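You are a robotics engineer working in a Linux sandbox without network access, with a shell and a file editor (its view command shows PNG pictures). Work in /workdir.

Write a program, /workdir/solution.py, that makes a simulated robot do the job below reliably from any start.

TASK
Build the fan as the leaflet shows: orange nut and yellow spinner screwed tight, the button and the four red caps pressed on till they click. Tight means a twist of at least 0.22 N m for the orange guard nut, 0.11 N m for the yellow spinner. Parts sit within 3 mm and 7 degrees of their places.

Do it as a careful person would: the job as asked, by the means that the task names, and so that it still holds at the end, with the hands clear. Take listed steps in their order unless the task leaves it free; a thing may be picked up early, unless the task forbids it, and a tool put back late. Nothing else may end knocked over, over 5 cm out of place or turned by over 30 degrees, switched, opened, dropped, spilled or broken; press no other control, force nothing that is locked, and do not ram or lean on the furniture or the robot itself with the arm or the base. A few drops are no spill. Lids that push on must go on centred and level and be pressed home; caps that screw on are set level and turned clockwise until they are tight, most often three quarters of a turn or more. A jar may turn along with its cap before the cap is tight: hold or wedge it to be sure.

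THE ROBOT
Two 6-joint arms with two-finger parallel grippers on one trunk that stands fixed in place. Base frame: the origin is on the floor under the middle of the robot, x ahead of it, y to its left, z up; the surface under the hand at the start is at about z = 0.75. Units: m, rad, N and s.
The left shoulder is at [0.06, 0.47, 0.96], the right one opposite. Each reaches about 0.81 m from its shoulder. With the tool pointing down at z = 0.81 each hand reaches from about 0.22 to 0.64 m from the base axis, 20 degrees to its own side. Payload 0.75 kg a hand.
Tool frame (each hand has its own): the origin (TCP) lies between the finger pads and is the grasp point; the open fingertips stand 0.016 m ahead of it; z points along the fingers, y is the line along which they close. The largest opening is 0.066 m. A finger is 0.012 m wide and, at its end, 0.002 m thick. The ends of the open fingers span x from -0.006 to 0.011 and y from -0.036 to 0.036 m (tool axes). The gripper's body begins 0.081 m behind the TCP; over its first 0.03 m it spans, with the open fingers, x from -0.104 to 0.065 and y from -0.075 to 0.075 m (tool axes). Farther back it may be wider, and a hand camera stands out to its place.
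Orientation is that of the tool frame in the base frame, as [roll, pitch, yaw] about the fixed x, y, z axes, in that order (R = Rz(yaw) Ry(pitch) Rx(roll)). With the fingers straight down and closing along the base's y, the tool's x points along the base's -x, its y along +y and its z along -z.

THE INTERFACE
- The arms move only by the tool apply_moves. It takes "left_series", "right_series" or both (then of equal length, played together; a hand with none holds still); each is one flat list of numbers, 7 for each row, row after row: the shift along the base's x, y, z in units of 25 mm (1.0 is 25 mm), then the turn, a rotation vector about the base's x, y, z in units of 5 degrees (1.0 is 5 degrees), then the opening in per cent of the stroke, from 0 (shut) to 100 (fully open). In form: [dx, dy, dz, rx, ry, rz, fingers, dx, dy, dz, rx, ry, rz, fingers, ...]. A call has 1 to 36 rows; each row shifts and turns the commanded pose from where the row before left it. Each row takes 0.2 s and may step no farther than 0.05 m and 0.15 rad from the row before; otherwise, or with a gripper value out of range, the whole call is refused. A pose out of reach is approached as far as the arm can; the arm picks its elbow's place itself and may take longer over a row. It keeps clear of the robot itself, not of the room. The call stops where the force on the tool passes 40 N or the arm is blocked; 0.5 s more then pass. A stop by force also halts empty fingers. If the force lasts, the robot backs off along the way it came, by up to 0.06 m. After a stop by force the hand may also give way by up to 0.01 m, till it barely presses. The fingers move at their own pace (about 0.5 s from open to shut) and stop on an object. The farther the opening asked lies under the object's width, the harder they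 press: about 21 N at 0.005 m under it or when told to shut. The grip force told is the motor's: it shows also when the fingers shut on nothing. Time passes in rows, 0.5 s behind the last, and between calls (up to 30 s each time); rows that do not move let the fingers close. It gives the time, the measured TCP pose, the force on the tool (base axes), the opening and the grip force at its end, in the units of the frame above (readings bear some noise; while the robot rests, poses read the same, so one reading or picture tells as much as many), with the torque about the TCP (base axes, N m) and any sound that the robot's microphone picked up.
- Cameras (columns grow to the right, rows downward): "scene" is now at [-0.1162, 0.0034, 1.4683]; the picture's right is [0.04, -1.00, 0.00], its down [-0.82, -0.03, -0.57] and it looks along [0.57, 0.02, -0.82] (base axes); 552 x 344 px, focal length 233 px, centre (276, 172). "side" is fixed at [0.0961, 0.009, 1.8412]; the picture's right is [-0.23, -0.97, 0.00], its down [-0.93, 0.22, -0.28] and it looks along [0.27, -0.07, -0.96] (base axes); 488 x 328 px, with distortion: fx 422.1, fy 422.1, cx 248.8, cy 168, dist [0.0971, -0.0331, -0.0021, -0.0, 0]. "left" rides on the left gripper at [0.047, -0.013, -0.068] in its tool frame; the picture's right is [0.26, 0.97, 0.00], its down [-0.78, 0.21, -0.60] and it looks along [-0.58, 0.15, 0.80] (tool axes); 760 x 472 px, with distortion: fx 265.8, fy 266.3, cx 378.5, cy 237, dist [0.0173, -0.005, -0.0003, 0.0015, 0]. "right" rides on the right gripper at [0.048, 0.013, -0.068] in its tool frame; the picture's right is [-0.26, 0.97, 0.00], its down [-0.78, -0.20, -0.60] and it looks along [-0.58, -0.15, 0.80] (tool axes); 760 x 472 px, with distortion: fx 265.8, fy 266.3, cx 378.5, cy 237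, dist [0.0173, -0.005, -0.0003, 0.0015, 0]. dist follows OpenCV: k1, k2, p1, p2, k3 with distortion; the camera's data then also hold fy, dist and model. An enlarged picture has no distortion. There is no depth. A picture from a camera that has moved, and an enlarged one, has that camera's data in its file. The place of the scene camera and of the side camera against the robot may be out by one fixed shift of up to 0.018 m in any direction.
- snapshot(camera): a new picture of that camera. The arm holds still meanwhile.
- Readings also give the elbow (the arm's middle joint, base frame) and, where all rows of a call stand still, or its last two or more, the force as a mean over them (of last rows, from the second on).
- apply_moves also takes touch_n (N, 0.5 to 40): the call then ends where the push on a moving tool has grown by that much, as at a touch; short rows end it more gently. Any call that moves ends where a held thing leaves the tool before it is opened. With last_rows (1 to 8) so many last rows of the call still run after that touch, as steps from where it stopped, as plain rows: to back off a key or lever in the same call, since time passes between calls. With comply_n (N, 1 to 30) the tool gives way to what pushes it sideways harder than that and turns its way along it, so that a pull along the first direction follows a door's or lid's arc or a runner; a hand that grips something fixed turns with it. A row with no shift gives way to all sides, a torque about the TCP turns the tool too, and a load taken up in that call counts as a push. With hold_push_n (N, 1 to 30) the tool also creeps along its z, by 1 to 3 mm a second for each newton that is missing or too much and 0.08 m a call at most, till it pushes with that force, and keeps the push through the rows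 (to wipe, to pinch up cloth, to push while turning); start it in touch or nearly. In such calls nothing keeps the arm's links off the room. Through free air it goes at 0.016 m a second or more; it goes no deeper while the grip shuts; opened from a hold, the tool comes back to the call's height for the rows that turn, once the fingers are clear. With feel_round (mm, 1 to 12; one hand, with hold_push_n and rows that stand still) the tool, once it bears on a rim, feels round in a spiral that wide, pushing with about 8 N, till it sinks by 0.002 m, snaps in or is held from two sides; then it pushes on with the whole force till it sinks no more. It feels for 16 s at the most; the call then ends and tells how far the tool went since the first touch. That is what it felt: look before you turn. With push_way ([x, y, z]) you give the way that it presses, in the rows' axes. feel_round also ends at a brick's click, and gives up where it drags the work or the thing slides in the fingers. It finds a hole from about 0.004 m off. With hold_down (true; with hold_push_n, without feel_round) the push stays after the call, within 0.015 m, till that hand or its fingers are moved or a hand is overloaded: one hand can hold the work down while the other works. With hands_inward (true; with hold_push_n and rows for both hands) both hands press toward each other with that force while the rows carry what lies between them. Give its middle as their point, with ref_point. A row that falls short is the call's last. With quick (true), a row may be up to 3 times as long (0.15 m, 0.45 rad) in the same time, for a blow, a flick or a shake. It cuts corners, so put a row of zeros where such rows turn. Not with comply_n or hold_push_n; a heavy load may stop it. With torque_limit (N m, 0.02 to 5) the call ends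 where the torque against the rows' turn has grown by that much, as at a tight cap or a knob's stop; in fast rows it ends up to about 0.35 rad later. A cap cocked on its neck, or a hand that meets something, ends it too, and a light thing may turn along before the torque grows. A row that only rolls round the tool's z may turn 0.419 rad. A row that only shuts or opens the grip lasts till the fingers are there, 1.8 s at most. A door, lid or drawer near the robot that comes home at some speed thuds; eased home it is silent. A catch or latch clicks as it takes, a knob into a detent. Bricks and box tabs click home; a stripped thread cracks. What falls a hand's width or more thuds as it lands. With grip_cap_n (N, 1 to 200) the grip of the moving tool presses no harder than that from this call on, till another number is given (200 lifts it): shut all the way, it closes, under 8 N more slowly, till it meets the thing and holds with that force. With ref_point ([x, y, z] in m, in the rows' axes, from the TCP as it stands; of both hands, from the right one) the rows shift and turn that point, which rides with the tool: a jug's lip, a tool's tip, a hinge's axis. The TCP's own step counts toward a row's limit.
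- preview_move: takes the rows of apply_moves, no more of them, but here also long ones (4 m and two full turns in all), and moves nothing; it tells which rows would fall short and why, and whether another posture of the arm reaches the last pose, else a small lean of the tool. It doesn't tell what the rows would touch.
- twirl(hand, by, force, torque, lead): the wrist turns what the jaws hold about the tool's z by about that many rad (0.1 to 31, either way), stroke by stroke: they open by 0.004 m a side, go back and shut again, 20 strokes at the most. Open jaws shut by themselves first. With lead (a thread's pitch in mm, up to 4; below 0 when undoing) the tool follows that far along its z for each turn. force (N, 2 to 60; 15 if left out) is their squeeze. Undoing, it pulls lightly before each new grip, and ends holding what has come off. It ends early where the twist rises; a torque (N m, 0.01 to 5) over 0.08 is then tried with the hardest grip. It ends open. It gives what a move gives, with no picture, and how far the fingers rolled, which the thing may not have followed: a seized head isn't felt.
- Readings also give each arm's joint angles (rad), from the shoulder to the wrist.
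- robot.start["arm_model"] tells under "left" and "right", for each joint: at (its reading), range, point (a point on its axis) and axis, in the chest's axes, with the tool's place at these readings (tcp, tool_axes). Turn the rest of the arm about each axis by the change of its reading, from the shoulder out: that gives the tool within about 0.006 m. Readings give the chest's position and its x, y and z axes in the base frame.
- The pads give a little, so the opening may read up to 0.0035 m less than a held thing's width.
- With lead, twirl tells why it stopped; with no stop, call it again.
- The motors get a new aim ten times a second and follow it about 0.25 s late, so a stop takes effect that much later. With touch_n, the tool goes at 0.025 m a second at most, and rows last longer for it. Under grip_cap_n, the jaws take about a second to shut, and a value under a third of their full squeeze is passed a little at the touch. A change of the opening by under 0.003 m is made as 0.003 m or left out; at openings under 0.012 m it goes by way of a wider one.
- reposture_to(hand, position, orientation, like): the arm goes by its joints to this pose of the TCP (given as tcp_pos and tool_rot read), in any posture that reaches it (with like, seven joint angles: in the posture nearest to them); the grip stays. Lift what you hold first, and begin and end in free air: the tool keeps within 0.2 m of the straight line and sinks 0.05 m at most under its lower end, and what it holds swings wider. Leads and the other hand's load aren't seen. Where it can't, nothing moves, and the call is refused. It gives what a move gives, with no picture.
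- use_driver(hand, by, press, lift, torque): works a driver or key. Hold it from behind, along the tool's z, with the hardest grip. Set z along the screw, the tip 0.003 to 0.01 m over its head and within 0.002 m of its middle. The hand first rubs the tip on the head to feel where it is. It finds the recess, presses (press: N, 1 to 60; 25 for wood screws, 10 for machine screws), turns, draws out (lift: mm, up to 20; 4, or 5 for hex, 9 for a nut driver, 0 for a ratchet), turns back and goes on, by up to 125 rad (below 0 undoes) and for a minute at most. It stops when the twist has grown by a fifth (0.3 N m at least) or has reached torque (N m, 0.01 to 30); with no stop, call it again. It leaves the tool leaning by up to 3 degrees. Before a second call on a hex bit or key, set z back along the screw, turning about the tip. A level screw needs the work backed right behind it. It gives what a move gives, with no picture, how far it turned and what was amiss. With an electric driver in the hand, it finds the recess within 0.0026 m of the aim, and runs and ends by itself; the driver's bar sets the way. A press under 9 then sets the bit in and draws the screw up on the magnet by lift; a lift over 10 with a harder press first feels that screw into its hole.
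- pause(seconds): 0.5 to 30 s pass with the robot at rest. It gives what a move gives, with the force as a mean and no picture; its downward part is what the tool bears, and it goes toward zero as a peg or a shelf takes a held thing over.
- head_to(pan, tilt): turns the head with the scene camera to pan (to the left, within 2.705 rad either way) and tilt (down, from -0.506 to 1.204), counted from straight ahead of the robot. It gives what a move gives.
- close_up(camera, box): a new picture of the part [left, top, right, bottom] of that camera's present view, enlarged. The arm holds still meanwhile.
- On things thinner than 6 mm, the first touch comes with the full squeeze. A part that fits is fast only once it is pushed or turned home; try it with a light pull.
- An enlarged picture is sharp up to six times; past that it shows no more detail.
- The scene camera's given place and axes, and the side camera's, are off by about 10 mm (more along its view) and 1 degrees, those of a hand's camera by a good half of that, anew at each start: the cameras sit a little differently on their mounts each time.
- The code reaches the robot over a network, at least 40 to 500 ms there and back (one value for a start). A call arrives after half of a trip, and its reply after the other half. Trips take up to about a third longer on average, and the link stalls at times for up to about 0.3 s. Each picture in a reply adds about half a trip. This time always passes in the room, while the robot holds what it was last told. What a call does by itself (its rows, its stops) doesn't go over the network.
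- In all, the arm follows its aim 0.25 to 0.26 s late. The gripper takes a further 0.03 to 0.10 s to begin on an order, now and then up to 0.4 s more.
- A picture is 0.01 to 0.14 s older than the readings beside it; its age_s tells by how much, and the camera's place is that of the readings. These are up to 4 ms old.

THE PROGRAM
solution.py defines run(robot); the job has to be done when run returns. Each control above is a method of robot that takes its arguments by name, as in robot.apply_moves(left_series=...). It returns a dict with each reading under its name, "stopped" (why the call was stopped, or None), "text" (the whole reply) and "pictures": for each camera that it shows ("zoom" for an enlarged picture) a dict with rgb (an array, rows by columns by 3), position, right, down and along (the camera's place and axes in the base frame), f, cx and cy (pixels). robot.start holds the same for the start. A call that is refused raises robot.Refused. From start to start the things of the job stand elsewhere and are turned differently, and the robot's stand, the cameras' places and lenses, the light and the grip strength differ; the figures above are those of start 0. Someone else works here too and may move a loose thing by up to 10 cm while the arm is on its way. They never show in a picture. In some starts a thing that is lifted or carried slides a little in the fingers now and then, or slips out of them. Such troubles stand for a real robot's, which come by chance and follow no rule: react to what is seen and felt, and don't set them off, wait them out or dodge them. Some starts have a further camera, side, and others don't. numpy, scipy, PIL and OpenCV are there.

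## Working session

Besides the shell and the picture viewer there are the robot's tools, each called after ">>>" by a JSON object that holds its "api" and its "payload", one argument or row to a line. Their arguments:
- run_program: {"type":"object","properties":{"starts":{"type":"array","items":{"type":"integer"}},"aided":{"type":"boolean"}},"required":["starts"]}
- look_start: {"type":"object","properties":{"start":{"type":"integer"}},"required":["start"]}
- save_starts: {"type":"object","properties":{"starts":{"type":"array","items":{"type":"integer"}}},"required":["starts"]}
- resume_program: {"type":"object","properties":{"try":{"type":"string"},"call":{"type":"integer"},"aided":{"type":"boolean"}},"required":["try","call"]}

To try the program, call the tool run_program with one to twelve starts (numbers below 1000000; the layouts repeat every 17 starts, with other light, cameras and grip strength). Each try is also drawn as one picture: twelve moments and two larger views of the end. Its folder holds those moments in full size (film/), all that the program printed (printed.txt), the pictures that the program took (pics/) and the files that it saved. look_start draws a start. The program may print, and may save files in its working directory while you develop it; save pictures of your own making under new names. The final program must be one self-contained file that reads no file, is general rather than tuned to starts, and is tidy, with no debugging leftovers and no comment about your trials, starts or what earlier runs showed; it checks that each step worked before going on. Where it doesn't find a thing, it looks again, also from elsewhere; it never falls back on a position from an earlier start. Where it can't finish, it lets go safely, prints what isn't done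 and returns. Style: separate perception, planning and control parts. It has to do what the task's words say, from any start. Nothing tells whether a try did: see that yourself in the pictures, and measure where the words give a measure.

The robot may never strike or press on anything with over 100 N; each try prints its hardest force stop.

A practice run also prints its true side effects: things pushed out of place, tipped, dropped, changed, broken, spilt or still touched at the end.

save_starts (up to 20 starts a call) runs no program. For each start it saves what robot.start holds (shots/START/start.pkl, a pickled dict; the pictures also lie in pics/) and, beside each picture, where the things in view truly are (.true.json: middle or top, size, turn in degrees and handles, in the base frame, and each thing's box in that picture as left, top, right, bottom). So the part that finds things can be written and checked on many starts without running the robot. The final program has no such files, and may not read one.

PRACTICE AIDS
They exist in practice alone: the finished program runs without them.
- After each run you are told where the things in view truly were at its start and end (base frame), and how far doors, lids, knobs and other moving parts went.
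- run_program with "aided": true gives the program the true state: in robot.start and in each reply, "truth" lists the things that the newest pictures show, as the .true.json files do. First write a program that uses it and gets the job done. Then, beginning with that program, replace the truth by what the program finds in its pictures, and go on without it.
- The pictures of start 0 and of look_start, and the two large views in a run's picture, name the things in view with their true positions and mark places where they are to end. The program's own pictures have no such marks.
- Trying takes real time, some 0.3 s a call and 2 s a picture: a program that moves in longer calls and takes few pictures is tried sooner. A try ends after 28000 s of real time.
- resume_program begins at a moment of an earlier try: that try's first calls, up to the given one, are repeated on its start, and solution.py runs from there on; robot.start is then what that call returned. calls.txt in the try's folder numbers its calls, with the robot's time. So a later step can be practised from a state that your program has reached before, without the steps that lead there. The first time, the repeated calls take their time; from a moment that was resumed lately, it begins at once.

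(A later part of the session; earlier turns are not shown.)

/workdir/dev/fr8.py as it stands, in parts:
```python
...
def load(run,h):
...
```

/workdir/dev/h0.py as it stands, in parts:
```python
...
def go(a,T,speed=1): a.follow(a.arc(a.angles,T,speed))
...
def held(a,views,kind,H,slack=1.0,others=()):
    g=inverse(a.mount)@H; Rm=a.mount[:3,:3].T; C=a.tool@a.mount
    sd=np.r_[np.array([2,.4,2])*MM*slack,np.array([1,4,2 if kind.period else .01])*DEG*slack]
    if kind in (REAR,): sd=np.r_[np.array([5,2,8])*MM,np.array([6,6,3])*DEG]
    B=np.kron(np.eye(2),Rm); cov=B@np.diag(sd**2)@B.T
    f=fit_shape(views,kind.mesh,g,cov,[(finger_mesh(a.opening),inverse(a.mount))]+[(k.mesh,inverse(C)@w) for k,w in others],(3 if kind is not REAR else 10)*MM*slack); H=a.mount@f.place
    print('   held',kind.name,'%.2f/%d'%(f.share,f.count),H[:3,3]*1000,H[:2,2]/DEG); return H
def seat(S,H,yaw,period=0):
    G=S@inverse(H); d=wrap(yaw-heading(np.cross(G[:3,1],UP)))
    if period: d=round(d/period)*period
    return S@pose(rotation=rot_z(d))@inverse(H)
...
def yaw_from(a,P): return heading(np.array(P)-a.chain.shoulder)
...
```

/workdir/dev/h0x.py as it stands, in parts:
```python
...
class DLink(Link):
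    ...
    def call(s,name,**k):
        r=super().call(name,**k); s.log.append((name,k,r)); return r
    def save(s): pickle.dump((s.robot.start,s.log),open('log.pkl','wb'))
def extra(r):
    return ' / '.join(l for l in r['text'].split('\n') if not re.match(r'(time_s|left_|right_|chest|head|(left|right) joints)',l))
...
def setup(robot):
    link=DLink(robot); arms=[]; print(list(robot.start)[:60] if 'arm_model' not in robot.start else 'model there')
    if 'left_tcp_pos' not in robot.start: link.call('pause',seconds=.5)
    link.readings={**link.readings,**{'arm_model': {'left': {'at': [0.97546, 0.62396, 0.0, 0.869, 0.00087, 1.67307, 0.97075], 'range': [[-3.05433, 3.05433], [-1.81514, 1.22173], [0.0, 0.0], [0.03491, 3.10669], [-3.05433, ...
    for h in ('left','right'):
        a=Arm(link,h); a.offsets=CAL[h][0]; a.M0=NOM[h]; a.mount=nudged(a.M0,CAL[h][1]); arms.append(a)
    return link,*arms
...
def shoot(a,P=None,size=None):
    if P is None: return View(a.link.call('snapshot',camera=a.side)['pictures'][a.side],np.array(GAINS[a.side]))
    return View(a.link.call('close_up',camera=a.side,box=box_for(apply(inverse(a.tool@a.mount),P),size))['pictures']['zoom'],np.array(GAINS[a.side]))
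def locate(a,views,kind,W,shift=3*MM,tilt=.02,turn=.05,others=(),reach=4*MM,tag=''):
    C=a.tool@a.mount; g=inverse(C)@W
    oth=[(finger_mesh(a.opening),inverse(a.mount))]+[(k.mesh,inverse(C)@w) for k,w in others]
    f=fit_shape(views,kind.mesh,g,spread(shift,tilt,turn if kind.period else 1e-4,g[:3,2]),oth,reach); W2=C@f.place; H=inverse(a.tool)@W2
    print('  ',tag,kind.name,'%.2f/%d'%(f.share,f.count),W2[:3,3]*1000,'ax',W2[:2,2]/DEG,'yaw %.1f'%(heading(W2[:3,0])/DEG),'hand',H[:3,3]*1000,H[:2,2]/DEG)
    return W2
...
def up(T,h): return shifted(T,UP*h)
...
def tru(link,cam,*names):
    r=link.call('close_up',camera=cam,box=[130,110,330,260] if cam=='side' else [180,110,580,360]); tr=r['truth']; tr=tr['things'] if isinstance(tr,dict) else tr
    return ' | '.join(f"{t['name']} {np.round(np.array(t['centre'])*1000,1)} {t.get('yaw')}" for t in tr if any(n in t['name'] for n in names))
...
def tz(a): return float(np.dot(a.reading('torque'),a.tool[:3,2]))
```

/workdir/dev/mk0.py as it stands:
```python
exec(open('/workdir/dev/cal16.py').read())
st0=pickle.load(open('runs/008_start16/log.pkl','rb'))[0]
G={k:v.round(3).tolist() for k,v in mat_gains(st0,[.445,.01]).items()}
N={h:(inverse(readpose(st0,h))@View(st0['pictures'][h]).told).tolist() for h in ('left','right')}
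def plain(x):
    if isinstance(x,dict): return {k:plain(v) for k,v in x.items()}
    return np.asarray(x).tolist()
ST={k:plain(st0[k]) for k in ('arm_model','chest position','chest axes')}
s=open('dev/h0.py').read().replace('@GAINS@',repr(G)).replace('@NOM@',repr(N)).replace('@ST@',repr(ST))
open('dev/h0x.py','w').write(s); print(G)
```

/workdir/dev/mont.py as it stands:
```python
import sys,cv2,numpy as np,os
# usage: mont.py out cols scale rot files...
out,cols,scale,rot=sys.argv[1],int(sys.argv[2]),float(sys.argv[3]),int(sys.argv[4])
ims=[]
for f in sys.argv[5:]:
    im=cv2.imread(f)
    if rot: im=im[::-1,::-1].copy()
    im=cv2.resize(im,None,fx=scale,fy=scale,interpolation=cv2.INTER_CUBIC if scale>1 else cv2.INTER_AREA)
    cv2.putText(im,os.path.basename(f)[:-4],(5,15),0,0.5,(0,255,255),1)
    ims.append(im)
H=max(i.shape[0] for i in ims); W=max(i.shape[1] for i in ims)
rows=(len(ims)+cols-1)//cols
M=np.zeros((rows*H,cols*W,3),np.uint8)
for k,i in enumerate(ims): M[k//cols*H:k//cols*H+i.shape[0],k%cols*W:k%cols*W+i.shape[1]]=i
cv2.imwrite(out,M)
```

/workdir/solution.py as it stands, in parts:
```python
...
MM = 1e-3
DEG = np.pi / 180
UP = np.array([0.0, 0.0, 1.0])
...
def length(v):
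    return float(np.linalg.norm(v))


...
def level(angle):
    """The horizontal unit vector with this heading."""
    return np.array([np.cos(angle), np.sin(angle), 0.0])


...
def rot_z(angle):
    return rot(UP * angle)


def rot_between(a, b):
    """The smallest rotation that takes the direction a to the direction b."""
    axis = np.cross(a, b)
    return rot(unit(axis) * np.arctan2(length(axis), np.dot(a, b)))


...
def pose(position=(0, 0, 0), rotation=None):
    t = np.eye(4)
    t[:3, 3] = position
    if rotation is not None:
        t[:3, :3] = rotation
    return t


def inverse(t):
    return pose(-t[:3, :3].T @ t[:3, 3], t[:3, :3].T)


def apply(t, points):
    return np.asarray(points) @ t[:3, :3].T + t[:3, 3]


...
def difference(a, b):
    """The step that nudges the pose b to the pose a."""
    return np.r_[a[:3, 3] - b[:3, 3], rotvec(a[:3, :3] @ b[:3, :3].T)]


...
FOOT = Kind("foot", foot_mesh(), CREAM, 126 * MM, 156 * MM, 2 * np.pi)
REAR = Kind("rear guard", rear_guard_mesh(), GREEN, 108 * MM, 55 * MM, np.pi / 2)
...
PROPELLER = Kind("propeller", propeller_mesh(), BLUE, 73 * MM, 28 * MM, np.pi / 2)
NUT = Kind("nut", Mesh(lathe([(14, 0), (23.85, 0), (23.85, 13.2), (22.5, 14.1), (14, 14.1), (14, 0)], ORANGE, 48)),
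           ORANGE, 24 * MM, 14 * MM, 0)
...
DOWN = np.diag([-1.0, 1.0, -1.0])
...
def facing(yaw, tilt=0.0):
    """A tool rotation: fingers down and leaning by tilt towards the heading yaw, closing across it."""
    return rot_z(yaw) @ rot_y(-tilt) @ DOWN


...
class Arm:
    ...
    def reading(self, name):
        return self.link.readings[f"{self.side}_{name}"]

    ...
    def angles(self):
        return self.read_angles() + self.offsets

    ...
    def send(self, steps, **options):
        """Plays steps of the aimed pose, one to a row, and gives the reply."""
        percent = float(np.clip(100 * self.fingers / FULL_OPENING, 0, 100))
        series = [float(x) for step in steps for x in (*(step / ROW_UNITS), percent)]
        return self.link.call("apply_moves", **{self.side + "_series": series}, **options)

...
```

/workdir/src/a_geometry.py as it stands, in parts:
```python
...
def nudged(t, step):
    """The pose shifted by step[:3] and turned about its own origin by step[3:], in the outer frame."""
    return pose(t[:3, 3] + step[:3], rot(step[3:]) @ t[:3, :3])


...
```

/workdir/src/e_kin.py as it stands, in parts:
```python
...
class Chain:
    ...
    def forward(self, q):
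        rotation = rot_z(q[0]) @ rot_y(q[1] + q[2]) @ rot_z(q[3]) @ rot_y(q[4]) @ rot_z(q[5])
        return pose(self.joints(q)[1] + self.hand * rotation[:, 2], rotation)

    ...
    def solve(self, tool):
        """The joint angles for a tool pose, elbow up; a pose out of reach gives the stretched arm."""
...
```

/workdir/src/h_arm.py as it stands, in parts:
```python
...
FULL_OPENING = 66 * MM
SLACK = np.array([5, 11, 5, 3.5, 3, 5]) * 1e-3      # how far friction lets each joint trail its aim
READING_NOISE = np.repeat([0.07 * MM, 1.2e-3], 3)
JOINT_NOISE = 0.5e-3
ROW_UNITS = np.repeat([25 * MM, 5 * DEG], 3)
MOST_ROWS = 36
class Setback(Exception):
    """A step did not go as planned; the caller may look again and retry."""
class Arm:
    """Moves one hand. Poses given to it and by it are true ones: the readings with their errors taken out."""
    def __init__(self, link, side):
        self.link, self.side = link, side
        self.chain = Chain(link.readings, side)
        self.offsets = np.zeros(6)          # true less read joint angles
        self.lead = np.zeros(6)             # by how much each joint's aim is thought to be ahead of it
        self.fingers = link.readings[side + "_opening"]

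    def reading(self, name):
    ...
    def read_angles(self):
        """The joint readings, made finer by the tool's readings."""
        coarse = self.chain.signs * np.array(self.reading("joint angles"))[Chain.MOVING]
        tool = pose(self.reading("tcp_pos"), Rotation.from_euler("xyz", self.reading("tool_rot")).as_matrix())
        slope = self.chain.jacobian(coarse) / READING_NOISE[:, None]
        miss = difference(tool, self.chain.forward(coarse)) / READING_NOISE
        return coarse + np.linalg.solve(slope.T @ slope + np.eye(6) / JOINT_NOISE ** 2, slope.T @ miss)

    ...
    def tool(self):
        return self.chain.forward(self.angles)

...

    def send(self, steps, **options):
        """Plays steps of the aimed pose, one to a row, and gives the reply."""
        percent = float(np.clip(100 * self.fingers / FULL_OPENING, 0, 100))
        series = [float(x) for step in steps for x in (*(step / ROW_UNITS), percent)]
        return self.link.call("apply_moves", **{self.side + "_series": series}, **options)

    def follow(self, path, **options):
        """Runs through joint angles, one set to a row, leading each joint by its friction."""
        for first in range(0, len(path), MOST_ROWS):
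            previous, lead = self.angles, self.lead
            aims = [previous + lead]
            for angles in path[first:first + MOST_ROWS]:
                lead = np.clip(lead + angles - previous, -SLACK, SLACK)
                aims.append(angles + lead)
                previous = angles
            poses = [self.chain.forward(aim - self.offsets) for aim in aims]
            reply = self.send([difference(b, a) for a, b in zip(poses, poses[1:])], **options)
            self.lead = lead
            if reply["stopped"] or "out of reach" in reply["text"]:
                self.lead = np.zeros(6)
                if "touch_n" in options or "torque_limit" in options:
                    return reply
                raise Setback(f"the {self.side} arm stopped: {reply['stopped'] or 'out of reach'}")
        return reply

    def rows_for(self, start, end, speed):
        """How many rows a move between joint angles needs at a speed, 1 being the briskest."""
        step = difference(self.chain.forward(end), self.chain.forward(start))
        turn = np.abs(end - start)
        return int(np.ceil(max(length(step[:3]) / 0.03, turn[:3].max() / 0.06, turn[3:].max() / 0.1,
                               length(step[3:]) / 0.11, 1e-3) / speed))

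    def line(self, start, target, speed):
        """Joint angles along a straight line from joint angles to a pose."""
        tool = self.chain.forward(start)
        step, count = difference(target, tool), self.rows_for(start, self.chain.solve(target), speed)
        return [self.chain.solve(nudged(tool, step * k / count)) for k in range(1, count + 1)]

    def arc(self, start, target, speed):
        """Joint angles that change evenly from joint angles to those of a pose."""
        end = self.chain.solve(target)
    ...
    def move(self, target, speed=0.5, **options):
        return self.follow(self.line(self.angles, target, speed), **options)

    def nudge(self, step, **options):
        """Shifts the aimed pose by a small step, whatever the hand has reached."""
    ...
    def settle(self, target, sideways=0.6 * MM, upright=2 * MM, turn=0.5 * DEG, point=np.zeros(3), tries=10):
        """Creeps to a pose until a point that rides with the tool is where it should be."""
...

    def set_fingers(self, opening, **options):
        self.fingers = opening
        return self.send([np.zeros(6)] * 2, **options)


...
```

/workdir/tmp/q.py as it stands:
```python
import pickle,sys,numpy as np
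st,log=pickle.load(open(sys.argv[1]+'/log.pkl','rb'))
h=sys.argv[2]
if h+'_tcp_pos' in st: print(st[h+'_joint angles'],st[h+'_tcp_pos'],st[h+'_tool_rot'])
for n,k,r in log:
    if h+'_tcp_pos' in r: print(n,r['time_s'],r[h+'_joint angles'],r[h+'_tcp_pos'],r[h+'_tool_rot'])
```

```bash
cd /workdir; python dev/mont.py tmp/m.png 3 0.5 1 $(ls runs/034_start16/pics/*.png | tail -7 | head -6); python tmp/q.py runs/034_start16 right | sed -n '8,26p'
```

```text
apply_moves 362.5 [0.894, 0.841, 0.0, 0.86, 0.007, 1.424, -2.616] [0.4119, -0.0297, 0.8764] [-3.128, -0.007, 0.368]
apply_moves 363.6 [0.894, 0.841, 0.0, 0.878, 0.003, 1.415, -2.609] [0.411, -0.0319, 0.8711] [-3.136, -0.004, 0.361]
apply_moves 364.6 [0.894, 0.841, 0.0, 0.871, 0.002, 1.429, -2.608] [0.4103, -0.033, 0.8733] [-3.14, 0.003, 0.36]
apply_moves 365.7 [0.894, 0.841, 0.0, 0.857, 0.009, 1.435, -2.608] [0.4106, -0.0303, 0.8774] [-3.129, -0.002, 0.358]
apply_moves 368.4 [0.894, 0.841, 0.0, 0.855, 0.014, 1.433, -2.608] [0.4108, -0.0293, 0.878] [-3.124, -0.003, 0.356]
apply_moves 378.5 [0.881, 0.869, 0.0, 0.806, 0.047, 1.484, 2.58] [0.4111, -0.03, 0.8778] [-3.093, -0.011, 1.438]
apply_moves 380.5 [0.881, 0.867, 0.0, 0.808, 0.049, 1.475, 2.58] [0.4113, -0.0287, 0.8776] [-3.096, -0.018, 1.436]
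apply_moves 388.8 [0.902, 0.852, 0.0, 0.855, 0.012, 1.426, -2.597] [0.4073, -0.0259, 0.8724] [-3.126, 0.0, 0.356]
apply_moves 389.8 [0.902, 0.852, 0.0, 0.857, 0.01, 1.431, -2.599] [0.4068, -0.0274, 0.8721] [-3.131, 0.005, 0.358]
apply_moves 392.5 [0.895, 0.846, 0.0, 0.857, 0.009, 1.436, -2.602] [0.4102, -0.0304, 0.8746] [-3.133, 0.003, 0.352]
apply_moves 405.4 [0.892, 0.876, 0.0, 0.796, 0.051, 1.499, 2.574] [0.4042, -0.0268, 0.8762] [-3.082, -0.002, 1.454]
apply_moves 407.4 [0.892, 0.874, 0.0, 0.801, 0.047, 1.482, 2.578] [0.4065, -0.0255, 0.8762] [-3.093, -0.011, 1.45]
apply_moves 415.5 [0.902, 0.85, 0.0, 0.85, 0.009, 1.435, -2.592] [0.4077, -0.0263, 0.8751] [-3.131, -0.002, 0.351]
apply_moves 416.5 [0.902, 0.848, 0.0, 0.85, 0.009, 1.435, -2.595] [0.4077, -0.0263, 0.8752] [-3.131, -0.002, 0.356]
apply_moves 419.2 [0.901, 0.846, 0.0, 0.855, 0.012, 1.438, -2.601] [0.4074, -0.0282, 0.8758] [-3.131, 0.004, 0.358]
apply_moves 430.6 [0.895, 0.881, 0.0, 0.794, 0.052, 1.492, 2.574] [0.4032, -0.0244, 0.8743] [-3.084, -0.005, 1.459]
apply_moves 432.6 [0.888, 0.876, 0.0, 0.803, 0.051, 1.491, 2.576] [0.406, -0.0279, 0.8749] [-3.086, -0.003, 1.449]
apply_moves 440.7 [0.901, 0.85, 0.0, 0.85, 0.012, 1.435, -2.595] [0.4081, -0.0266, 0.8753] [-3.126, 0.0, 0.353]
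apply_moves 441.7 [0.901, 0.85, 0.0, 0.85, 0.014, 1.435, -2.597] [0.4081, -0.0265, 0.8755] [-3.126, 0.0, 0.354]
```

View /workdir/tmp/m.png

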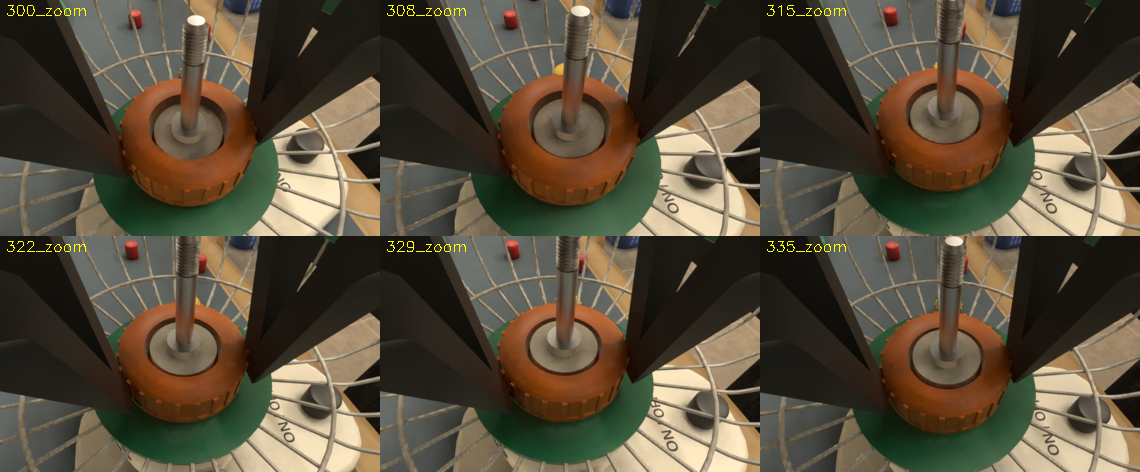

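```bash
cd /workdir; cat > dev/p11.py <<'E'
def run(robot):
    link,L,R=setup(robot); a=R
    def rd(): return pose(a.reading("tcp_pos"), Rotation.from_euler("xyz", a.reading("tool_rot")).as_matrix())
    def probe(tag,n):
        z0=rd()[:3,2]; p0=rd()[:3,3]; s=-1 if a.angles[5]>0 else 1
        try: a.send([np.r_[0,0,0,n*s*np.pi/8]]*8); fast='fast ok'
        except robot.Refused: a.send([np.r_[0,0,0,n*s*np.pi/22]]*22); fast='fast refused'
        z1=rd()[:3,2]; print(tag,fast,'aim z - n',(z0-z1)[:2]/2/DEG,'shift',(rd()[:3,3]-p0)*1e3)
        a.send([np.r_[0,0,0,-n*s*np.pi/22]]*22)
    try:
        print('start',rd()[:3,3],rd()[:2,2]/DEG); probe('start DOWN',-UP)
        for r in (.35,.5,.56):
            G=pose(np.array([.06,-.47,.92])+level(.5)*r,facing(.5+1.5))
            t=link.readings['time_s']; x=link.call('reposture_to',hand='right',position=G[:3,3].tolist(),orientation=Rotation.from_matrix(G[:3,:3]).as_euler('xyz').tolist())
            print(r,'reposture',x['time_s']-t,extra(x),difference(rd(),G)*[1e3,1e3,1e3,57,57,57]); probe('after reposture',-UP)
            p=rd(); x=a.send([np.r_[0,0,10*MM,0,0,0]]*6+[np.r_[0,0,-10*MM,0,0,0]]*6,touch_n=.5); print(extra(x),difference(rd(),p)*[1e3,1e3,1e3,57,57,57]); p=rd()
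            a.send([np.zeros(6)]*10); print('rest',difference(rd(),p)*[1e3,1e3,1e3,57,57,57]); print('z now',rd()[:2,2]/DEG); probe('after stop',rd()[:3,2])
    finally: link.save()
E
cat src/* dev/h0x.py dev/p11.py > solution.py
```

```text
(no output)
```

>>> {"api": "run_program", "payload": {
  "starts": [8],
  "aided": true
}}

```text
start 8: the program ran to its end; ended at 69 s after 23 calls; force stops 0; side effects: none; picture: runs/035_start8/film.png
truly, at the start (base frame, m): fan foot with motor middle [0.556, 0.011, 0.835], turned -90.0 degrees; rear guard middle [0.599, 0.362, 0.785], turned 86.0 degrees; blue propeller middle [0.47, 0.165, 0.771], turned -90.0 degrees; front guard middle [0.636, -0.346, 0.785], turned 18.0 degrees; black push button middle [0.497, -0.133, 0.766], turned 62.0 degrees; orange guard nut middle [0.615, -0.135, 0.764], turned -90.0 degrees; yellow spinner middle [0.431, -0.159, 0.768], turned 33.0 degrees; red guard cap middle [0.563, -0.173, 0.766], turned 160.0 degrees; red guard cap middle [0.409, -0.264, 0.766], turned -123.0 degrees; red guard cap middle [0.401, -0.23, 0.766], turned -170.0 degrees; red guard cap middle [0.464, -0.384, 0.766], turned 78.0 degrees; fan parts board middle [0.545, 0.01, 0.754], turned -90.0 degrees
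truly, at the end (base frame, m): fan foot with motor middle [0.556, 0.011, 0.835], turned -90.0 degrees; rear guard middle [0.599, 0.362, 0.785], turned 86.0 degrees; blue propeller middle [0.47, 0.165, 0.771], turned -90.0 degrees; front guard middle [0.636, -0.346, 0.785], turned 18.0 degrees; black push button middle [0.497, -0.133, 0.766], turned 62.0 degrees; orange guard nut middle [0.615, -0.135, 0.764], turned -90.0 degrees; yellow spinner middle [0.431, -0.159, 0.768], turned 33.0 degrees; red guard cap middle [0.563, -0.173, 0.766], turned 160.0 degrees; red guard cap middle [0.409, -0.264, 0.766], turned -123.0 degrees; red guard cap middle [0.401, -0.23, 0.766], turned -170.0 degrees; red guard cap middle [0.464, -0.384, 0.766], turned 78.0 degrees; fan parts board middle [0.545, 0.01, 0.754], turned -90.0 degrees; desk fan leaflet middle [0.882, 0.001, 0.883], turned -92.0 degrees
model there
start [ 0.4 -0.3  1.1] [-1.1 -0.6]
start DOWN fast ok aim z - n [0.1 0. ] shift [-0.2 -0.2  0. ]
0.35 reposture 2.3000000000000007  [-0.2 -2.2 -8.  -0.7  1.1 -0.9]
after reposture fast ok aim z - n [ 0.  -0.1] shift [-1.7  0.9  0.1]
stopped in row 1 (right hand): the force on the tool changed by as much as was asked; the commanded pose now lies on the row's line, as far along as the tool got [-0.9 -0.6  0.1 -0.   0.2  0.2]
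rest [ 1.1  0.5 -0.4  0.  -0.4  0.1]
z now [-0.9 -0.7]
after stop fast ok aim z - n [1.  0.7] shift [-4.4  0.6  0.2]
0.5 reposture 1.8000000000000007  [ -5.6  -1.  -10.2  -0.9   1.3  -0.2]
after reposture fast ok aim z - n [ 0.  -0.1] shift [1.2 0.4 1.1]
stopped in row 1 (right hand): the force on the tool changed by as much as was asked; the commanded pose now lies on the row's line, as far along as the tool got [ 0.  -0.5  0.  -0.2  0.1  0.2]
rest [-0.5  0.5  0.2  0.1  0.2  0.5]
z now [-1.4 -0.8]
after stop fast ok aim z - n [1.3 0.8] shift [-1.2  0.7  1.7]
0.56 reposture 1.5  [ -4.6  -0.5 -10.5  -0.8   1.2  -0.2]
after reposture fast ok aim z - n [-0.  -0.1] shift [ 1.6  1.1 -0.5]
stopped in row 1 (right hand): the force on the tool changed by as much as was asked; the commanded pose now lies on the row's line, as far along as the tool got [-1.5 -1.1  0.3 -0.2  0.5  0.1]
rest [ 0.4  0.1  0.2  0.  -0.1  0. ]
z now [-1.6 -0.9]
after stop fast ok aim z - n [1.4 0.8] shift [0.  1.4 2.9]
```

```bash
cd /workdir; python - <<'E'
s=open('src/h_arm.py').read()
a=s.index('    def send('); b=s.index('    def rows_for')
new='''    def send(self, steps, **options):
        """Plays steps of the aimed pose, one to a row, and gives the reply."""
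        percent = float(np.clip(100 * self.fingers / FULL_OPENING, 0, 100))
        series = [float(x) for step in steps for x in (*(step / ROW_UNITS), percent)]
        reply = self.link.call("apply_moves", **{self.side + "_series": series}, **options)
        for step in steps:
            self.aim = nudged(self.aim, step)
        if reply["stopped"] or "out of reach" in reply["text"] or "hold_push_n" in options:
            self.aim, self.aim_known = self.chain.forward(self.read_angles() + SAG), False
            self.lead = np.zeros(6)
        return reply

    def learn_aim(self):
        """Sets the aimed pose outright, so that it is known exactly. The hand has to be in free air."""
        if not self.aim_known:
            self.link.call("reposture_to", hand=self.side, position=self.aim[:3, 3].tolist(),
                           orientation=Rotation.from_matrix(self.aim[:3, :3]).as_euler("xyz").tolist(),
                           like=list(self.reading("joint angles")))
            self.aim_known = True

    def follow(self, path, **options):
        """Runs through joint angles, one set to a row, leading each joint by its friction."""
        for first in range(0, len(path), MOST_ROWS):
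            previous, lead = self.angles, self.lead
            aims = [self.chain.solve(self.aim)]
            ahead = aims[0] - previous - lead
            for angles in path[first:first + MOST_ROWS]:
                lead = np.clip(lead + angles - previous, -SLACK, SLACK)
                aims.append(angles + lead + ahead)
                previous = angles
            poses = [self.chain.forward(aim) for aim in aims]
            self.lead = lead
            reply = self.send([difference(b, a) for a, b in zip(poses, poses[1:])], **options)
            if reply["stopped"] or "out of reach" in reply["text"]:
                if "touch_n" in options:
                    return reply
                raise Setback(f"the {self.side} arm stopped: {reply['stopped'] or 'out of reach'}")
        return reply

    def roll(self, angle, **options):
        """Turns the last joint alone."""
        count = int(np.ceil(abs(angle) / 0.4))
        return self.send([np.r_[0, 0, 0, self.aim[:3, 2] * angle / count]] * count, **options)

'''
s=s[:a]+new+s[b:]
s=s.replace('''        self.fingers = link.readings[side + "_opening"]
''','''        self.fingers = self.opening
        self.aim, self.aim_known = self.chain.forward(self.read_angles() + SAG), False
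''').replace("READING_NOISE =","SAG = np.array([0, -14, -8, 0, -2, 0]) * 1e-3        # how far each joint's aim lies from it under the arm's weight\nREADING_NOISE =",1)
open('src/h_arm.py','w').write(s)
E
cat > tmp/sag.py <<'E'
import pickle,glob
exec(''.join(open(f).read() for f in sorted(glob.glob('src/*'))))
np.set_printoptions(precision=1,suppress=True,linewidth=200)
st,log=pickle.load(open('runs/035_start8/log.pkl','rb'))
class Lk: readings=st
a=Arm(Lk,'right')
for n,k,r in log:
    Lk.readings=r
    if n=='reposture_to':
        a.aim=pose(k['position'],Rotation.from_euler('xyz',k['orientation']).as_matrix()); print(a.read_angles(),(a.chain.solve(a.aim)-a.read_angles())*1e3)
# start poses
for s in range(0,17,2):
    st=pickle.load(open(f'shots/{s}/start.pkl','rb')); Lk.readings=st
    for h in ('left','right'):
        a=Arm(Lk,h); T=a.tool; print(s,h,T[:3,3]*1e3,difference(T,pose(T[:3,3],DOWN))[3:]/DEG,end=' | ')
    print()
E
python tmp/sag.py
```

```text
[ 0.5  0.1  2.  -0.   1.1 -1.5] [  4.2 -22.5  -0.4   2.   -0.3 -11.6]
[ 0.5  0.6  1.3 -0.   1.4 -1.5] [ -4.7  -9.5 -18.9   2.8   0.6  -8.4]
[ 0.5  0.8  0.8 -0.   1.6 -1.5] [ -5.1  -3.6 -28.4   5.    8.1  -8.3]
0 left [352.2   5.9 991.9] [ 1.2  0.7 -0.4] | 0 right [ 339.1 -244.4 1072.2] [-0.8  0.9  0.3] | 
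2 left [ 267.1  113.  1082.1] [ 1.1  0.6 -0.3] | 2 right [ 323.6 -141.1  994.3] [-0.9  0.7  0.3] | 
4 left [ 271.3  101.9 1078.1] [ 1.1  0.6 -0.2] | 4 right [ 378.5 -174.   994.3] [-0.9  1.   0.3] | 
6 left [351.7  26.1 991.4] [ 1.2  0.9 -0.3] | 6 right [ 328.9 -258.6 1102.9] [-0.6  0.7  0.2] | 
8 left [ 286.8   38.1 1055.3] [ 1.2  0.6 -0.3] | 8 right [ 414.5 -284.6 1050.8] [-0.6  1.1  0.2] | 
10 left [ 319.4  150.9 1019.7] [ 0.9  0.9 -0.3] | 10 right [ 329.9 -125.3 1041.2] [-0.9  0.9  0.3] | 
12 left [ 343.8  237.3 1024.9] [ 0.7  1.  -0.3] | 12 right [ 283.   -57.1 1074.9] [-1.2  0.7  0.3] | 
14 left [ 273.7   93.7 1068.2] [ 1.1  0.7 -0.3] | 14 right [ 267.9 -108.4 1057.9] [-1.1  0.7  0.3] | 
16 left [350.3  41.2 992.3] [ 1.1  0.8 -0.3] | 16 right [ 289.6 -203.8 1118.1] [-0.9  0.7  0.2] | 
```

```bash
cd /workdir; sed -i 's/SAG = np.array(\[0, -14, -8, 0, -2, 0\]) \* 1e-3       /SAG = np.array([0, -11, -13, 0, 0, 0]) * 1e-3       /' src/h_arm.py; cat > dev/p10.py <<'E'
def run(robot):
    link,L,R=setup(robot)
    try:
        F=pose([.411,-.031,.757],rot_z(-175.7*DEG)); B=pose([.4103,-.0314,.8501],rot_z(-175.5*DEG)); S=B@pose([0,0,.0175]); H=pose(np.array([1.8,0,18.2])*MM); pt=H[:3,3]; R.fingers=0
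        R.send([np.r_[0,0,8*MM,0,0,0]]); R.set_fingers(.066); R.move(up(R.tool,.01)); R.learn_aim(); R.roll(-2.6-R.angles[5])
        N=S@pose([0,0,-.009])
        for stroke in range(9):
            if stroke%3==0:
                N=locate(R,[shoot(R,N[:3,3],.08)],NUT,N,tilt=.003)
            G=pose(N[:3,3]+UP*(.018-(stroke%3)*.0008),rot_between(R.tool[:3,2],-UP)@R.tool[:3,:3]); R.settle(G,upright=1.5*MM,sideways=.8*MM)
            R.set_fingers(0,grip_cap_n=6); print('grip',R.tool[:3,3]*1e3,R.tool[:2,2]/DEG); out=[]
            for k in range(4):
                R.roll(1.3); out.append(round(tz(R),2))
                if out[-1]<-.19: break
            print('roll',len(link.log),R.tool[:3,3]*1e3,R.tool[:2,2]/DEG,out,tru(link,'right','nut','foot'))
            if out[-1]<-.19: return
            R.set_fingers(.066); R.roll(-5.2)
    finally: link.save()
E
cat src/* dev/h0x.py dev/p10.py > solution.py
```

```text
(no output)
```

>>> {"api": "resume_program", "payload": {
  "try": "runs/029_start16",
  "call": 239,
  "aided": true
}}

```text
start 16: the program ran to its end; ended at 412 s after 46 calls; force stops 0; side effects: fan rear is still touched; fan nut is still touched; picture: runs/036_start16/film.png
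truly, at the start (base frame, m): fan foot with motor middle [0.456, 0.011, 0.835], turned -90.0 degrees; rear guard middle [0.5, 0.31, 0.785], turned -90.0 degrees; blue propeller middle [0.37, 0.165, 0.771], turned -90.0 degrees; front guard middle [0.539, -0.327, 0.785], turned -7.0 degrees; black push button middle [0.328, -0.014, 0.766], turned 74.0 degrees; orange guard nut middle [0.607, -0.137, 0.763], turned 80.0 degrees; yellow spinner middle [0.35, -0.153, 0.768], turned 159.0 degrees; red guard cap middle [0.313, 0.028, 0.766], turned 91.0 degrees; red guard cap middle [0.387, -0.426, 0.759], turned 113.0 degrees; red guard cap middle [0.376, -0.272, 0.766], turned -94.0 degrees; red guard cap middle [0.306, -0.22, 0.766], turned -36.0 degrees; fan parts board middle [0.445, 0.01, 0.754], turned -90.0 degrees; desk fan leaflet middle [0.753, -0.025, 0.883], turned -90.0 degrees
truly, at the end (base frame, m): fan foot with motor middle [0.38, -0.032, 0.836], turned -89.0 degrees; rear guard middle [0.41, -0.033, 0.88], turned -90.0 degrees; blue propeller middle [0.37, 0.165, 0.771], turned -90.0 degrees; front guard middle [0.539, -0.327, 0.785], turned -7.0 degrees; black push button middle [0.31, -0.035, 0.788], turned 139.0 degrees; orange guard nut middle [0.41, -0.033, 0.866], turned 22.0 degrees; yellow spinner middle [0.35, -0.153, 0.768], turned 159.0 degrees; red guard cap middle [0.328, -0.331, 0.766], turned 62.0 degrees; red guard cap middle [0.387, -0.426, 0.759], turned 113.0 degrees; red guard cap middle [0.376, -0.272, 0.766], turned -94.0 degrees; red guard cap middle [0.306, -0.22, 0.766], turned -36.0 degrees; fan parts board middle [0.445, 0.01, 0.754], turned -90.0 degrees; desk fan leaflet middle [0.753, -0.025, 0.883], turned -90.0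 degrees
model there
    nut 0.55/248 [409.7 -30.7 858. ] ax [-0.3 -0. ] yaw -175.5 hand [-1.7  1.3 33.2] [ 1.1 -1. ]
grip [411.2 -30.3 875.3] [ 0.1 -0.1]
roll 15 [410.3 -29.1 874.7] [0.  0.2] [-0.13, -0.13, -0.16, -0.09] fan foot with motor [381. -31. 835.] -86.0 | orange guard nut [410. -30. 867.] 178.0
grip [409.1 -31.1 874.8] [0.1 0. ]
roll 28 [408.9 -33.  877. ] [-0.4 -0.3] [-0.15, -0.15, -0.17, -0.12] fan foot with motor [380. -32. 836.] -88.0 | orange guard nut [409. -32. 867.] -114.0
grip [407.7 -32.7 870.3] [-0.4 -0.7]
roll 45 [410.1 -33.6 869.7] [-0.4 -0.6] [-0.14, -0.13, -0.22] fan foot with motor [380. -32. 836.] -89.0 | orange guard nut [410. -33. 866.] 22.0
```

```bash
cd /workdir; python - <<'E'
s=open('src/h_arm.py').read()
a=s.index('    def set_fingers')
new='''    def creep(self, target, point=np.zeros(3), way=-UP, steered=np.inf, press=9 * MM):
        """Steps along a way to a pose, keeping a point that rides with the tool on its line.

        It steers for the given distance only, and ends early where the hand has fallen behind its aim
        by press. Gives the distance that is left.
        """
        behind, first = 0.0, apply(self.tool, point)
        while True:
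            tool = self.tool
            here = apply(tool, point)
            miss, twist = apply(target, point) - here, difference(target, tool)[3:]
            left = miss @ way
            if left < 0.8 * MM or behind > press:
                return left
            forward = np.clip(0.7 * left, 1.2 * MM, 4 * MM)
            step = np.r_[forward * way, 0, 0, 0]
            if (here - first) @ way < steered:
                twist = 0.5 * twist * (length(twist) > 0.6 * DEG)
                step += np.r_[0.6 * (miss - left * way) - np.cross(twist, here - tool[:3, 3]), twist]
            self.nudge(step)
            behind = max(0.0, behind + forward - (apply(self.tool, point) - here) @ way)

    def relax(self):
        """Takes the lead off the joints, so that the hand rests where it is."""
        eased = self.chain.forward(self.chain.solve(self.aim) - self.lead)
        self.lead = np.zeros(6)
        self.send([difference(eased, self.aim)])

'''
s=s[:a]+new+s[a:]
open('src/h_arm.py','w').write(s)
E
cat > dev/p10.py <<'E'
def run(robot):
    link,L,R=setup(robot)
    try:
        F=pose([.411,-.031,.757],rot_z(-175.7*DEG)); B=pose([.4103,-.0314,.8501],rot_z(-175.5*DEG)); S=B@pose([0,0,.0175]); H=pose(np.array([1.8,0,18.2])*MM); pt=H[:3,3]; R.fingers=0
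        R.send([np.r_[0,0,8*MM,0,0,0]]); R.set_fingers(.066); R.move(up(R.tool,.01)); R.learn_aim(); R.roll(-2.6-R.angles[5])
        N=S@pose([0,0,-.009]); G=None
        for stroke in range(9):
            if G is None or length(difference(G,R.tool)[:2])>2*MM or abs(G[2,3]-R.tool[2,3])>2.5*MM:
                N=locate(R,[shoot(R,N[:3,3],.08)],NUT,N,tilt=.003)
                G=pose([*N[:2,3],B[2,3]+.0031+.0065+.016],rot_between(R.tool[:3,2],-UP)@R.tool[:3,:3]); R.move(up(G,.035)); R.move(up(G,.012)); R.creep(G); R.relax()
            R.set_fingers(0,grip_cap_n=6); print('grip',R.tool[:3,3]*1e3,R.tool[:2,2]/DEG); out=[]
            for k in range(4):
                R.roll(1.3); out.append(round(tz(R),2))
                if out[-1]<-.2: break
            print('roll',len(link.log),R.tool[:3,3]*1e3,R.tool[:2,2]/DEG,out,tru(link,'right','nut','foot'))
            if out[-1]<-.2: return
            R.set_fingers(.066); R.roll(-5.2)
    finally: link.save()
E
cat src/* dev/h0x.py dev/p10.py > solution.py
```

```text
(no output)
```

>>> {"api": "resume_program", "payload": {
  "try": "runs/029_start16",
  "call": 239,
  "aided": true
}}

```text
start 16: the program ran to its end; ended at 498 s after 96 calls; force stops 0; side effects: fan nut is still touched; picture: runs/037_start16/film.png
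truly, at the start (base frame, m): fan foot with motor middle [0.456, 0.011, 0.835], turned -90.0 degrees; rear guard middle [0.5, 0.31, 0.785], turned -90.0 degrees; blue propeller middle [0.37, 0.165, 0.771], turned -90.0 degrees; front guard middle [0.539, -0.327, 0.785], turned -7.0 degrees; black push button middle [0.328, -0.014, 0.766], turned 74.0 degrees; orange guard nut middle [0.607, -0.137, 0.763], turned 80.0 degrees; yellow spinner middle [0.35, -0.153, 0.768], turned 159.0 degrees; red guard cap middle [0.313, 0.028, 0.766], turned 91.0 degrees; red guard cap middle [0.387, -0.426, 0.759], turned 113.0 degrees; red guard cap middle [0.376, -0.272, 0.766], turned -94.0 degrees; red guard cap middle [0.306, -0.22, 0.766], turned -36.0 degrees; fan parts board middle [0.445, 0.01, 0.754], turned -90.0 degrees; desk fan leaflet middle [0.753, -0.025, 0.883], turned -90.0 degrees
truly, at the end (base frame, m): fan foot with motor middle [0.378, -0.031, 0.835], turned -95.0 degrees; rear guard middle [0.407, -0.035, 0.88], turned -96.0 degrees; blue propeller middle [0.37, 0.165, 0.771], turned -90.0 degrees; front guard middle [0.539, -0.327, 0.785], turned -7.0 degrees; black push button middle [0.307, -0.026, 0.788], turned 132.0 degrees; orange guard nut middle [0.407, -0.035, 0.862], turned 97.0 degrees; yellow spinner middle [0.35, -0.153, 0.768], turned 159.0 degrees; red guard cap middle [0.328, -0.331, 0.766], turned 62.0 degrees; red guard cap middle [0.387, -0.426, 0.759], turned 113.0 degrees; red guard cap middle [0.376, -0.272, 0.766], turned -94.0 degrees; red guard cap middle [0.306, -0.22, 0.766], turned -36.0 degrees; fan parts board middle [0.445, 0.01, 0.754], turned -90.0 degrees; desk fan leaflet middle [0.753, -0.025, 0.883], turned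 -90.0 degrees
model there
    nut 0.55/248 [409.7 -30.7 858. ] ax [-0.3 -0. ] yaw -175.5 hand [-1.7  1.3 33.2] [ 1.1 -1. ]
grip [408.2 -31.3 873.6] [-0.2 -0.2]
roll 18 [409.7 -33.6 873.4] [-0.4 -0.4] [-0.16, -0.13, -0.12, -0.13] fan foot with motor [381. -32. 835.] -86.0 | orange guard nut [411. -32. 867.] 178.0
    nut 0.50/216 [410.1 -32.4 857.2] ax [-0.3  0. ] yaw -175.5 hand [-0.4  0.4 15.2] [-0.4 -0.2]
grip [407.7 -33.  875.8] [-0.3 -0.2]
roll 37 [410.3 -39.  876. ] [-0.7 -0.9] [-0.14, -0.16, -0.16, -0.15] fan foot with motor [382. -37. 836.] -90.0 | orange guard nut [411. -37. 867.] -115.0
grip [411.9 -37.3 875.1] [-0.1 -0.5]
roll 45 [406.9 -33.2 874.2] [-0.5 -0.2] [-0.13, -0.15, -0.1, -0.13] fan foot with motor [378. -31. 835.] -94.0 | orange guard nut [407. -34. 866.] -52.0
grip [407.3 -34.2 875.4] [-0.4 -0.4]
roll 53 [406.9 -34.1 874.8] [-0.5 -0.4] [-0.12, -0.11, -0.16, -0.13] fan foot with motor [378. -30. 835.] -94.0 | orange guard nut [407. -34. 865.] 10.0
    nut 0.49/217 [406.4 -34.2 855.2] ax [-0.4 -0. ] yaw -175.5 hand [-1.4  0.4 20.9] [-0.8  0. ]
grip [405.9 -34.5 875.5] [0.3 0.1]
roll 73 [406.8 -35.1 875. ] [0.2 0.1] [-0.16, -0.14, -0.14, -0.12] fan foot with motor [378. -31. 835.] -94.0 | orange guard nut [407. -34. 864.] 72.0
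grip [406.6 -34.6 874.8] [0.3 0.2]
roll 81 [406.5 -34.5 874.3] [0.3 0.1] [-0.14, -0.17, -0.11, -0.15] fan foot with motor [378. -31. 835.] -94.0 | orange guard nut [407. -34. 864.] 135.0
grip [405.9 -34.7 875.2] [ 0.2 -0. ]
roll 89 [406.7 -35.4 874.5] [0. 0.] [-0.07, -0.15, -0.11, -0.11] fan foot with motor [378. -31. 835.] -94.0 | orange guard nut [407. -34. 863.] -162.0
grip [405.6 -35.1 875.8] [-0.1 -0.2]
roll 95 [407.  -34.5 875.8] [0.3 0.1] [-0.1, -0.31] fan foot with motor [378. -31. 835.] -95.0 | orange guard nut [407. -35. 862.] 97.0
```

```bash
cd /workdir; tail -2 runs/037_start16/calls.txt; cat > dev/p12.py <<'E'
def run(robot):
    link,L,R=setup(robot); R.fingers=0
    try:
        R.set_fingers(0,grip_cap_n=200); q0=R.angles[5]; print(tz(R),R.reading('finger_force'))
        for k in range(8):
            out=[]
            for j in range(5):
                r=R.roll(.01); out.append((round(tz(R),2),round((R.angles[5]-q0)*1e3),*(['heard'] if 'heard' in r['text'] else [])))
            print(out,tru(link,'right','nut','foot'))
    finally: link.save()
E
cat src/* dev/h0x.py dev/p12.py > solution.py
```

```text
334 496.9 s apply_moves
335 497.3 s close_up
```

>>> {"api": "resume_program", "payload": {
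  "try": "runs/037_start16",
  "call": 335,
  "aided": true
}}

```text
start 16: the program ran to its end; ended at 546 s after 49 calls; force stops 0; side effects: fan nut is still touched; picture: runs/038_start16/film.png
truly, at the start (base frame, m): fan foot with motor middle [0.456, 0.011, 0.835], turned -90.0 degrees; rear guard middle [0.5, 0.31, 0.785], turned -90.0 degrees; blue propeller middle [0.37, 0.165, 0.771], turned -90.0 degrees; front guard middle [0.539, -0.327, 0.785], turned -7.0 degrees; black push button middle [0.328, -0.014, 0.766], turned 74.0 degrees; orange guard nut middle [0.607, -0.137, 0.763], turned 80.0 degrees; yellow spinner middle [0.35, -0.153, 0.768], turned 159.0 degrees; red guard cap middle [0.313, 0.028, 0.766], turned 91.0 degrees; red guard cap middle [0.387, -0.426, 0.759], turned 113.0 degrees; red guard cap middle [0.376, -0.272, 0.766], turned -94.0 degrees; red guard cap middle [0.306, -0.22, 0.766], turned -36.0 degrees; fan parts board middle [0.445, 0.01, 0.754], turned -90.0 degrees; desk fan leaflet middle [0.753, -0.025, 0.883], turned -90.0 degrees
truly, at the end (base frame, m): fan foot with motor middle [0.375, -0.027, 0.836], turned -101.0 degrees; rear guard middle [0.404, -0.034, 0.88], turned -103.0 degrees; blue propeller middle [0.37, 0.165, 0.771], turned -90.0 degrees; front guard middle [0.539, -0.327, 0.785], turned -7.0 degrees; black push button middle [0.306, -0.014, 0.788], turned 126.0 degrees; orange guard nut middle [0.404, -0.034, 0.862], turned 75.0 degrees; yellow spinner middle [0.35, -0.153, 0.768], turned 159.0 degrees; red guard cap middle [0.328, -0.331, 0.766], turned 62.0 degrees; red guard cap middle [0.387, -0.426, 0.759], turned 113.0 degrees; red guard cap middle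 [0.376, -0.272, 0.766], turned -94.0 degrees; red guard cap middle [0.306, -0.22, 0.766], turned -36.0 degrees; fan parts board middle [0.445, 0.01, 0.754], turned -90.0 degrees; desk fan leaflet middle [0.753, -0.025, 0.883], turned -90.0 degrees
model there
-0.29015730297286885 30.7
[(-0.44, 3), (-0.42, 10), (-0.46, 19), (-0.48, 33), (-0.48, 36)] fan foot with motor [378. -31. 835.] -95.0 | orange guard nut [407. -35. 862.] 94.0
[(-0.48, 50), (-0.47, 56), (-0.54, 68), (-0.57, 80), (-0.54, 83)] fan foot with motor [378. -31. 835.] -95.0 | orange guard nut [407. -35. 862.] 92.0
[(-0.58, 96), (-0.55, 106), (-0.55, 115), (-0.62, 125), (-0.62, 134)] fan foot with motor [378. -31. 835.] -95.0 | orange guard nut [407. -35. 862.] 89.0
[(-0.65, 143), (-0.69, 151), (-0.66, 160), (-0.7, 171), (-0.71, 179)] fan foot with motor [378. -31. 835.] -96.0 | orange guard nut [407. -35. 862.] 87.0
[(-0.68, 190), (-0.73, 204), (-0.78, 209), (-0.69, 225), (-0.77, 228)] fan foot with motor [377. -31. 835.] -96.0 | orange guard nut [407. -35. 862.] 84.0
[(-0.8, 242), (-0.78, 246), (-0.73, 261), (-0.7, 267), (-0.73, 281)] fan foot with motor [377. -30. 835.] -97.0 | orange guard nut [406. -35. 862.] 81.0
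[(-0.73, 286), (-0.78, 298), (-0.78, 310), (-0.81, 319), (-0.75, 333)] fan foot with motor [376. -29. 835.] -99.0 | orange guard nut [405. -35. 862.] 78.0
[(-0.66, 342), (-0.67, 345), (-0.66, 370), (-0.67, 373), (-0.7, 387)] fan foot with motor [375. -27. 836.] -101.0 | orange guard nut [404. -34. 862.] 75.0
```

```bash
cd /workdir; tail -1 runs/038_start16/calls.txt; cat >> dev/h0.py <<'E'
def pick(a,kind,W,R,z,width,size=.06,gap=.02,x=3.6,others=()):
    gr=lambda W:pose(W[:3,3]+UP*z-R@np.array([x,0,16])*MM,R)
    a.learn_aim(); G=gr(W); a.fingers=min(.066,width+gap)
    go(a,up(G,.16)); a.move(up(G,.035)); W=locate(a,[shoot(a,W[:3,3]+UP*kind.height/2,size)],kind,W,tilt=.003,shift=5*MM,reach=6*MM,others=others)
    G=gr(W); a.creep(G); print('at',difference(a.tool,G)[:3]*1e3); a.set_fingers(0,grip_cap_n=200); H=inverse(a.tool)@W; H[1,3]=0
    a.move(up(G,.05)); return held(a,[shoot(a,(a.tool@H)[:3,3]+UP*kind.height/2,size)],kind,H)
def insert(a,pt,G,S,hover,depth):
    """G: tool pose with the part's underside at the tip S"""
    for k in range(4):
        a.creep(up(G,hover),pt); e=miss(a,pt,S); print('hover',e)
        if length(e[:2])<.6: break
        a.move(up(G,hover+.016))
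    left=a.creep(up(G,-depth-.004),pt,steered=hover); print('in',miss(a,pt,S),a.reading('ft_force')); return left
E
python dev/mk0.py >/dev/null; cat > dev/p13.py <<'E'
def run(robot):
    link,L,R=setup(robot); R.fingers=0
    try:
        R.set_fingers(.066); R.move(up(R.tool,.07)); R.learn_aim(); go(R,pose([.3,-.3,1.0],facing(.6)))
        F=pose([.404,-.034,.757],rot_z(168*DEG)); B=F@pose([0,0,.095]); N=F@pose([0,0,.098]); t=20*DEG
        W=pose([.37,.165,.757]); H=pick(L,PROPELLER,W,facing(yaw_from(L,W[:3,3]),t),.019,.032,.16); L.move(up(L.tool,.15)); pt=H[:3,3]
        y=yaw_from(L,F[:3,3]); S=F@pose([0,0,.156]); G=seat(S,H,y); go(L,up(G,.045),.7); L.creep(up(G,.02),pt)
        v=[shoot(L),shoot(L,S[:3,3],.12)]; H=held(L,v,PROPELLER,H,.5); pt=H[:3,3]; P=L.tool@H
        B=locate(L,v,REAR,B,others=[(PROPELLER,P),(NUT,N),(FOOT,F)],tilt=.005,shift=5*MM); S=B@pose([0,0,.061]); G=seat(S,H,y)
        N=locate(L,v,NUT,B@pose([0,0,.0031]),others=[(PROPELLER,P)],tilt=.005)
        insert(L,pt,G,S,.005,.039); shoot(L,S[:3,3],.12); print(tru(link,'left','prop','foot','rear'))
    finally: link.save()
E
cat src/* dev/h0x.py dev/p13.py > solution.py
```

```text
384 546.0 s close_up
```

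>>> {"api": "resume_program", "payload": {
  "try": "runs/038_start16",
  "call": 384,
  "aided": true
}}

```text
start 16: the program ran to its end; ended at 630 s after 63 calls; force stops 0; side effects: fan blades is still touched; picture: runs/039_start16/film.png
truly, at the start (base frame, m): fan foot with motor middle [0.456, 0.011, 0.835], turned -90.0 degrees; rear guard middle [0.5, 0.31, 0.785], turned -90.0 degrees; blue propeller middle [0.37, 0.165, 0.771], turned -90.0 degrees; front guard middle [0.539, -0.327, 0.785], turned -7.0 degrees; black push button middle [0.328, -0.014, 0.766], turned 74.0 degrees; orange guard nut middle [0.607, -0.137, 0.763], turned 80.0 degrees; yellow spinner middle [0.35, -0.153, 0.768], turned 159.0 degrees; red guard cap middle [0.313, 0.028, 0.766], turned 91.0 degrees; red guard cap middle [0.387, -0.426, 0.759], turned 113.0 degrees; red guard cap middle [0.376, -0.272, 0.766], turned -94.0 degrees; red guard cap middle [0.306, -0.22, 0.766], turned -36.0 degrees; fan parts board middle [0.445, 0.01, 0.754], turned -90.0 degrees; desk fan leaflet middle [0.753, -0.025, 0.883], turned -90.0 degrees
truly, at the end (base frame, m): fan foot with motor middle [0.375, -0.027, 0.835], turned -102.0 degrees; rear guard middle [0.404, -0.034, 0.88], turned -103.0 degrees; blue propeller middle [0.404, -0.034, 0.889], turned -101.0 degrees; front guard middle [0.539, -0.327, 0.785], turned -7.0 degrees; black push button middle [0.306, -0.014, 0.788], turned 126.0 degrees; orange guard nut middle [0.404, -0.034, 0.862], turned 75.0 degrees; yellow spinner middle [0.35, -0.153, 0.768], turned 159.0 degrees; red guard cap middle [0.328, -0.331, 0.766], turned 62.0 degrees; red guard cap middle [0.387, -0.426, 0.759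], turned 113.0 degrees; red guard cap middle [0.376, -0.272, 0.766], turned -94.0 degrees; red guard cap middle [0.306, -0.22, 0.766], turned -36.0 degrees; fan parts board middle [0.445, 0.01, 0.754], turned -90.0 degrees; desk fan leaflet middle [0.753, -0.025, 0.883], turned -90.0 degrees
model there
    propeller 0.93/258 [370.4 165.5 757.4] ax [-0.2 -0.2] yaw -2.1 hand [24.7 -0.6 66.6] [-19.8  -0. ]
at [-0.4 -0.4  0.1]
   held propeller 0.93/228 [ 9.8 -0.  34.1] [-19.7   0. ]
   held propeller 0.88/415 [ 9.9  0.  34.2] [-19.7   0.1]
    rear guard 0.90/143 [405.4 -33.5 851.9] ax [-0.1  0. ] yaw 167.1 hand [ 35.    3.2 107.3] [-18.9  -0.2]
    nut 0.57/149 [404.8 -33.3 855.9] ax [-0.2 -0. ] yaw 167.1 hand [ 34.1   2.8 103.3] [-18.9  -0.3]
hover [-2.2 -0.9  5. ]
hover [0.1 0.9 4. ]
hover [ 0.6 -0.3 17.6]
hover [-0.1 -0.2  5.7]
in [  0.   -0.7 -38.9] [3.0, -5.4, 10.4]
fan foot with motor [375. -27. 835.] -102.0 | rear guard [404. -34. 880.] -103.0 | blue propeller [404. -34. 889.] -101.0
```

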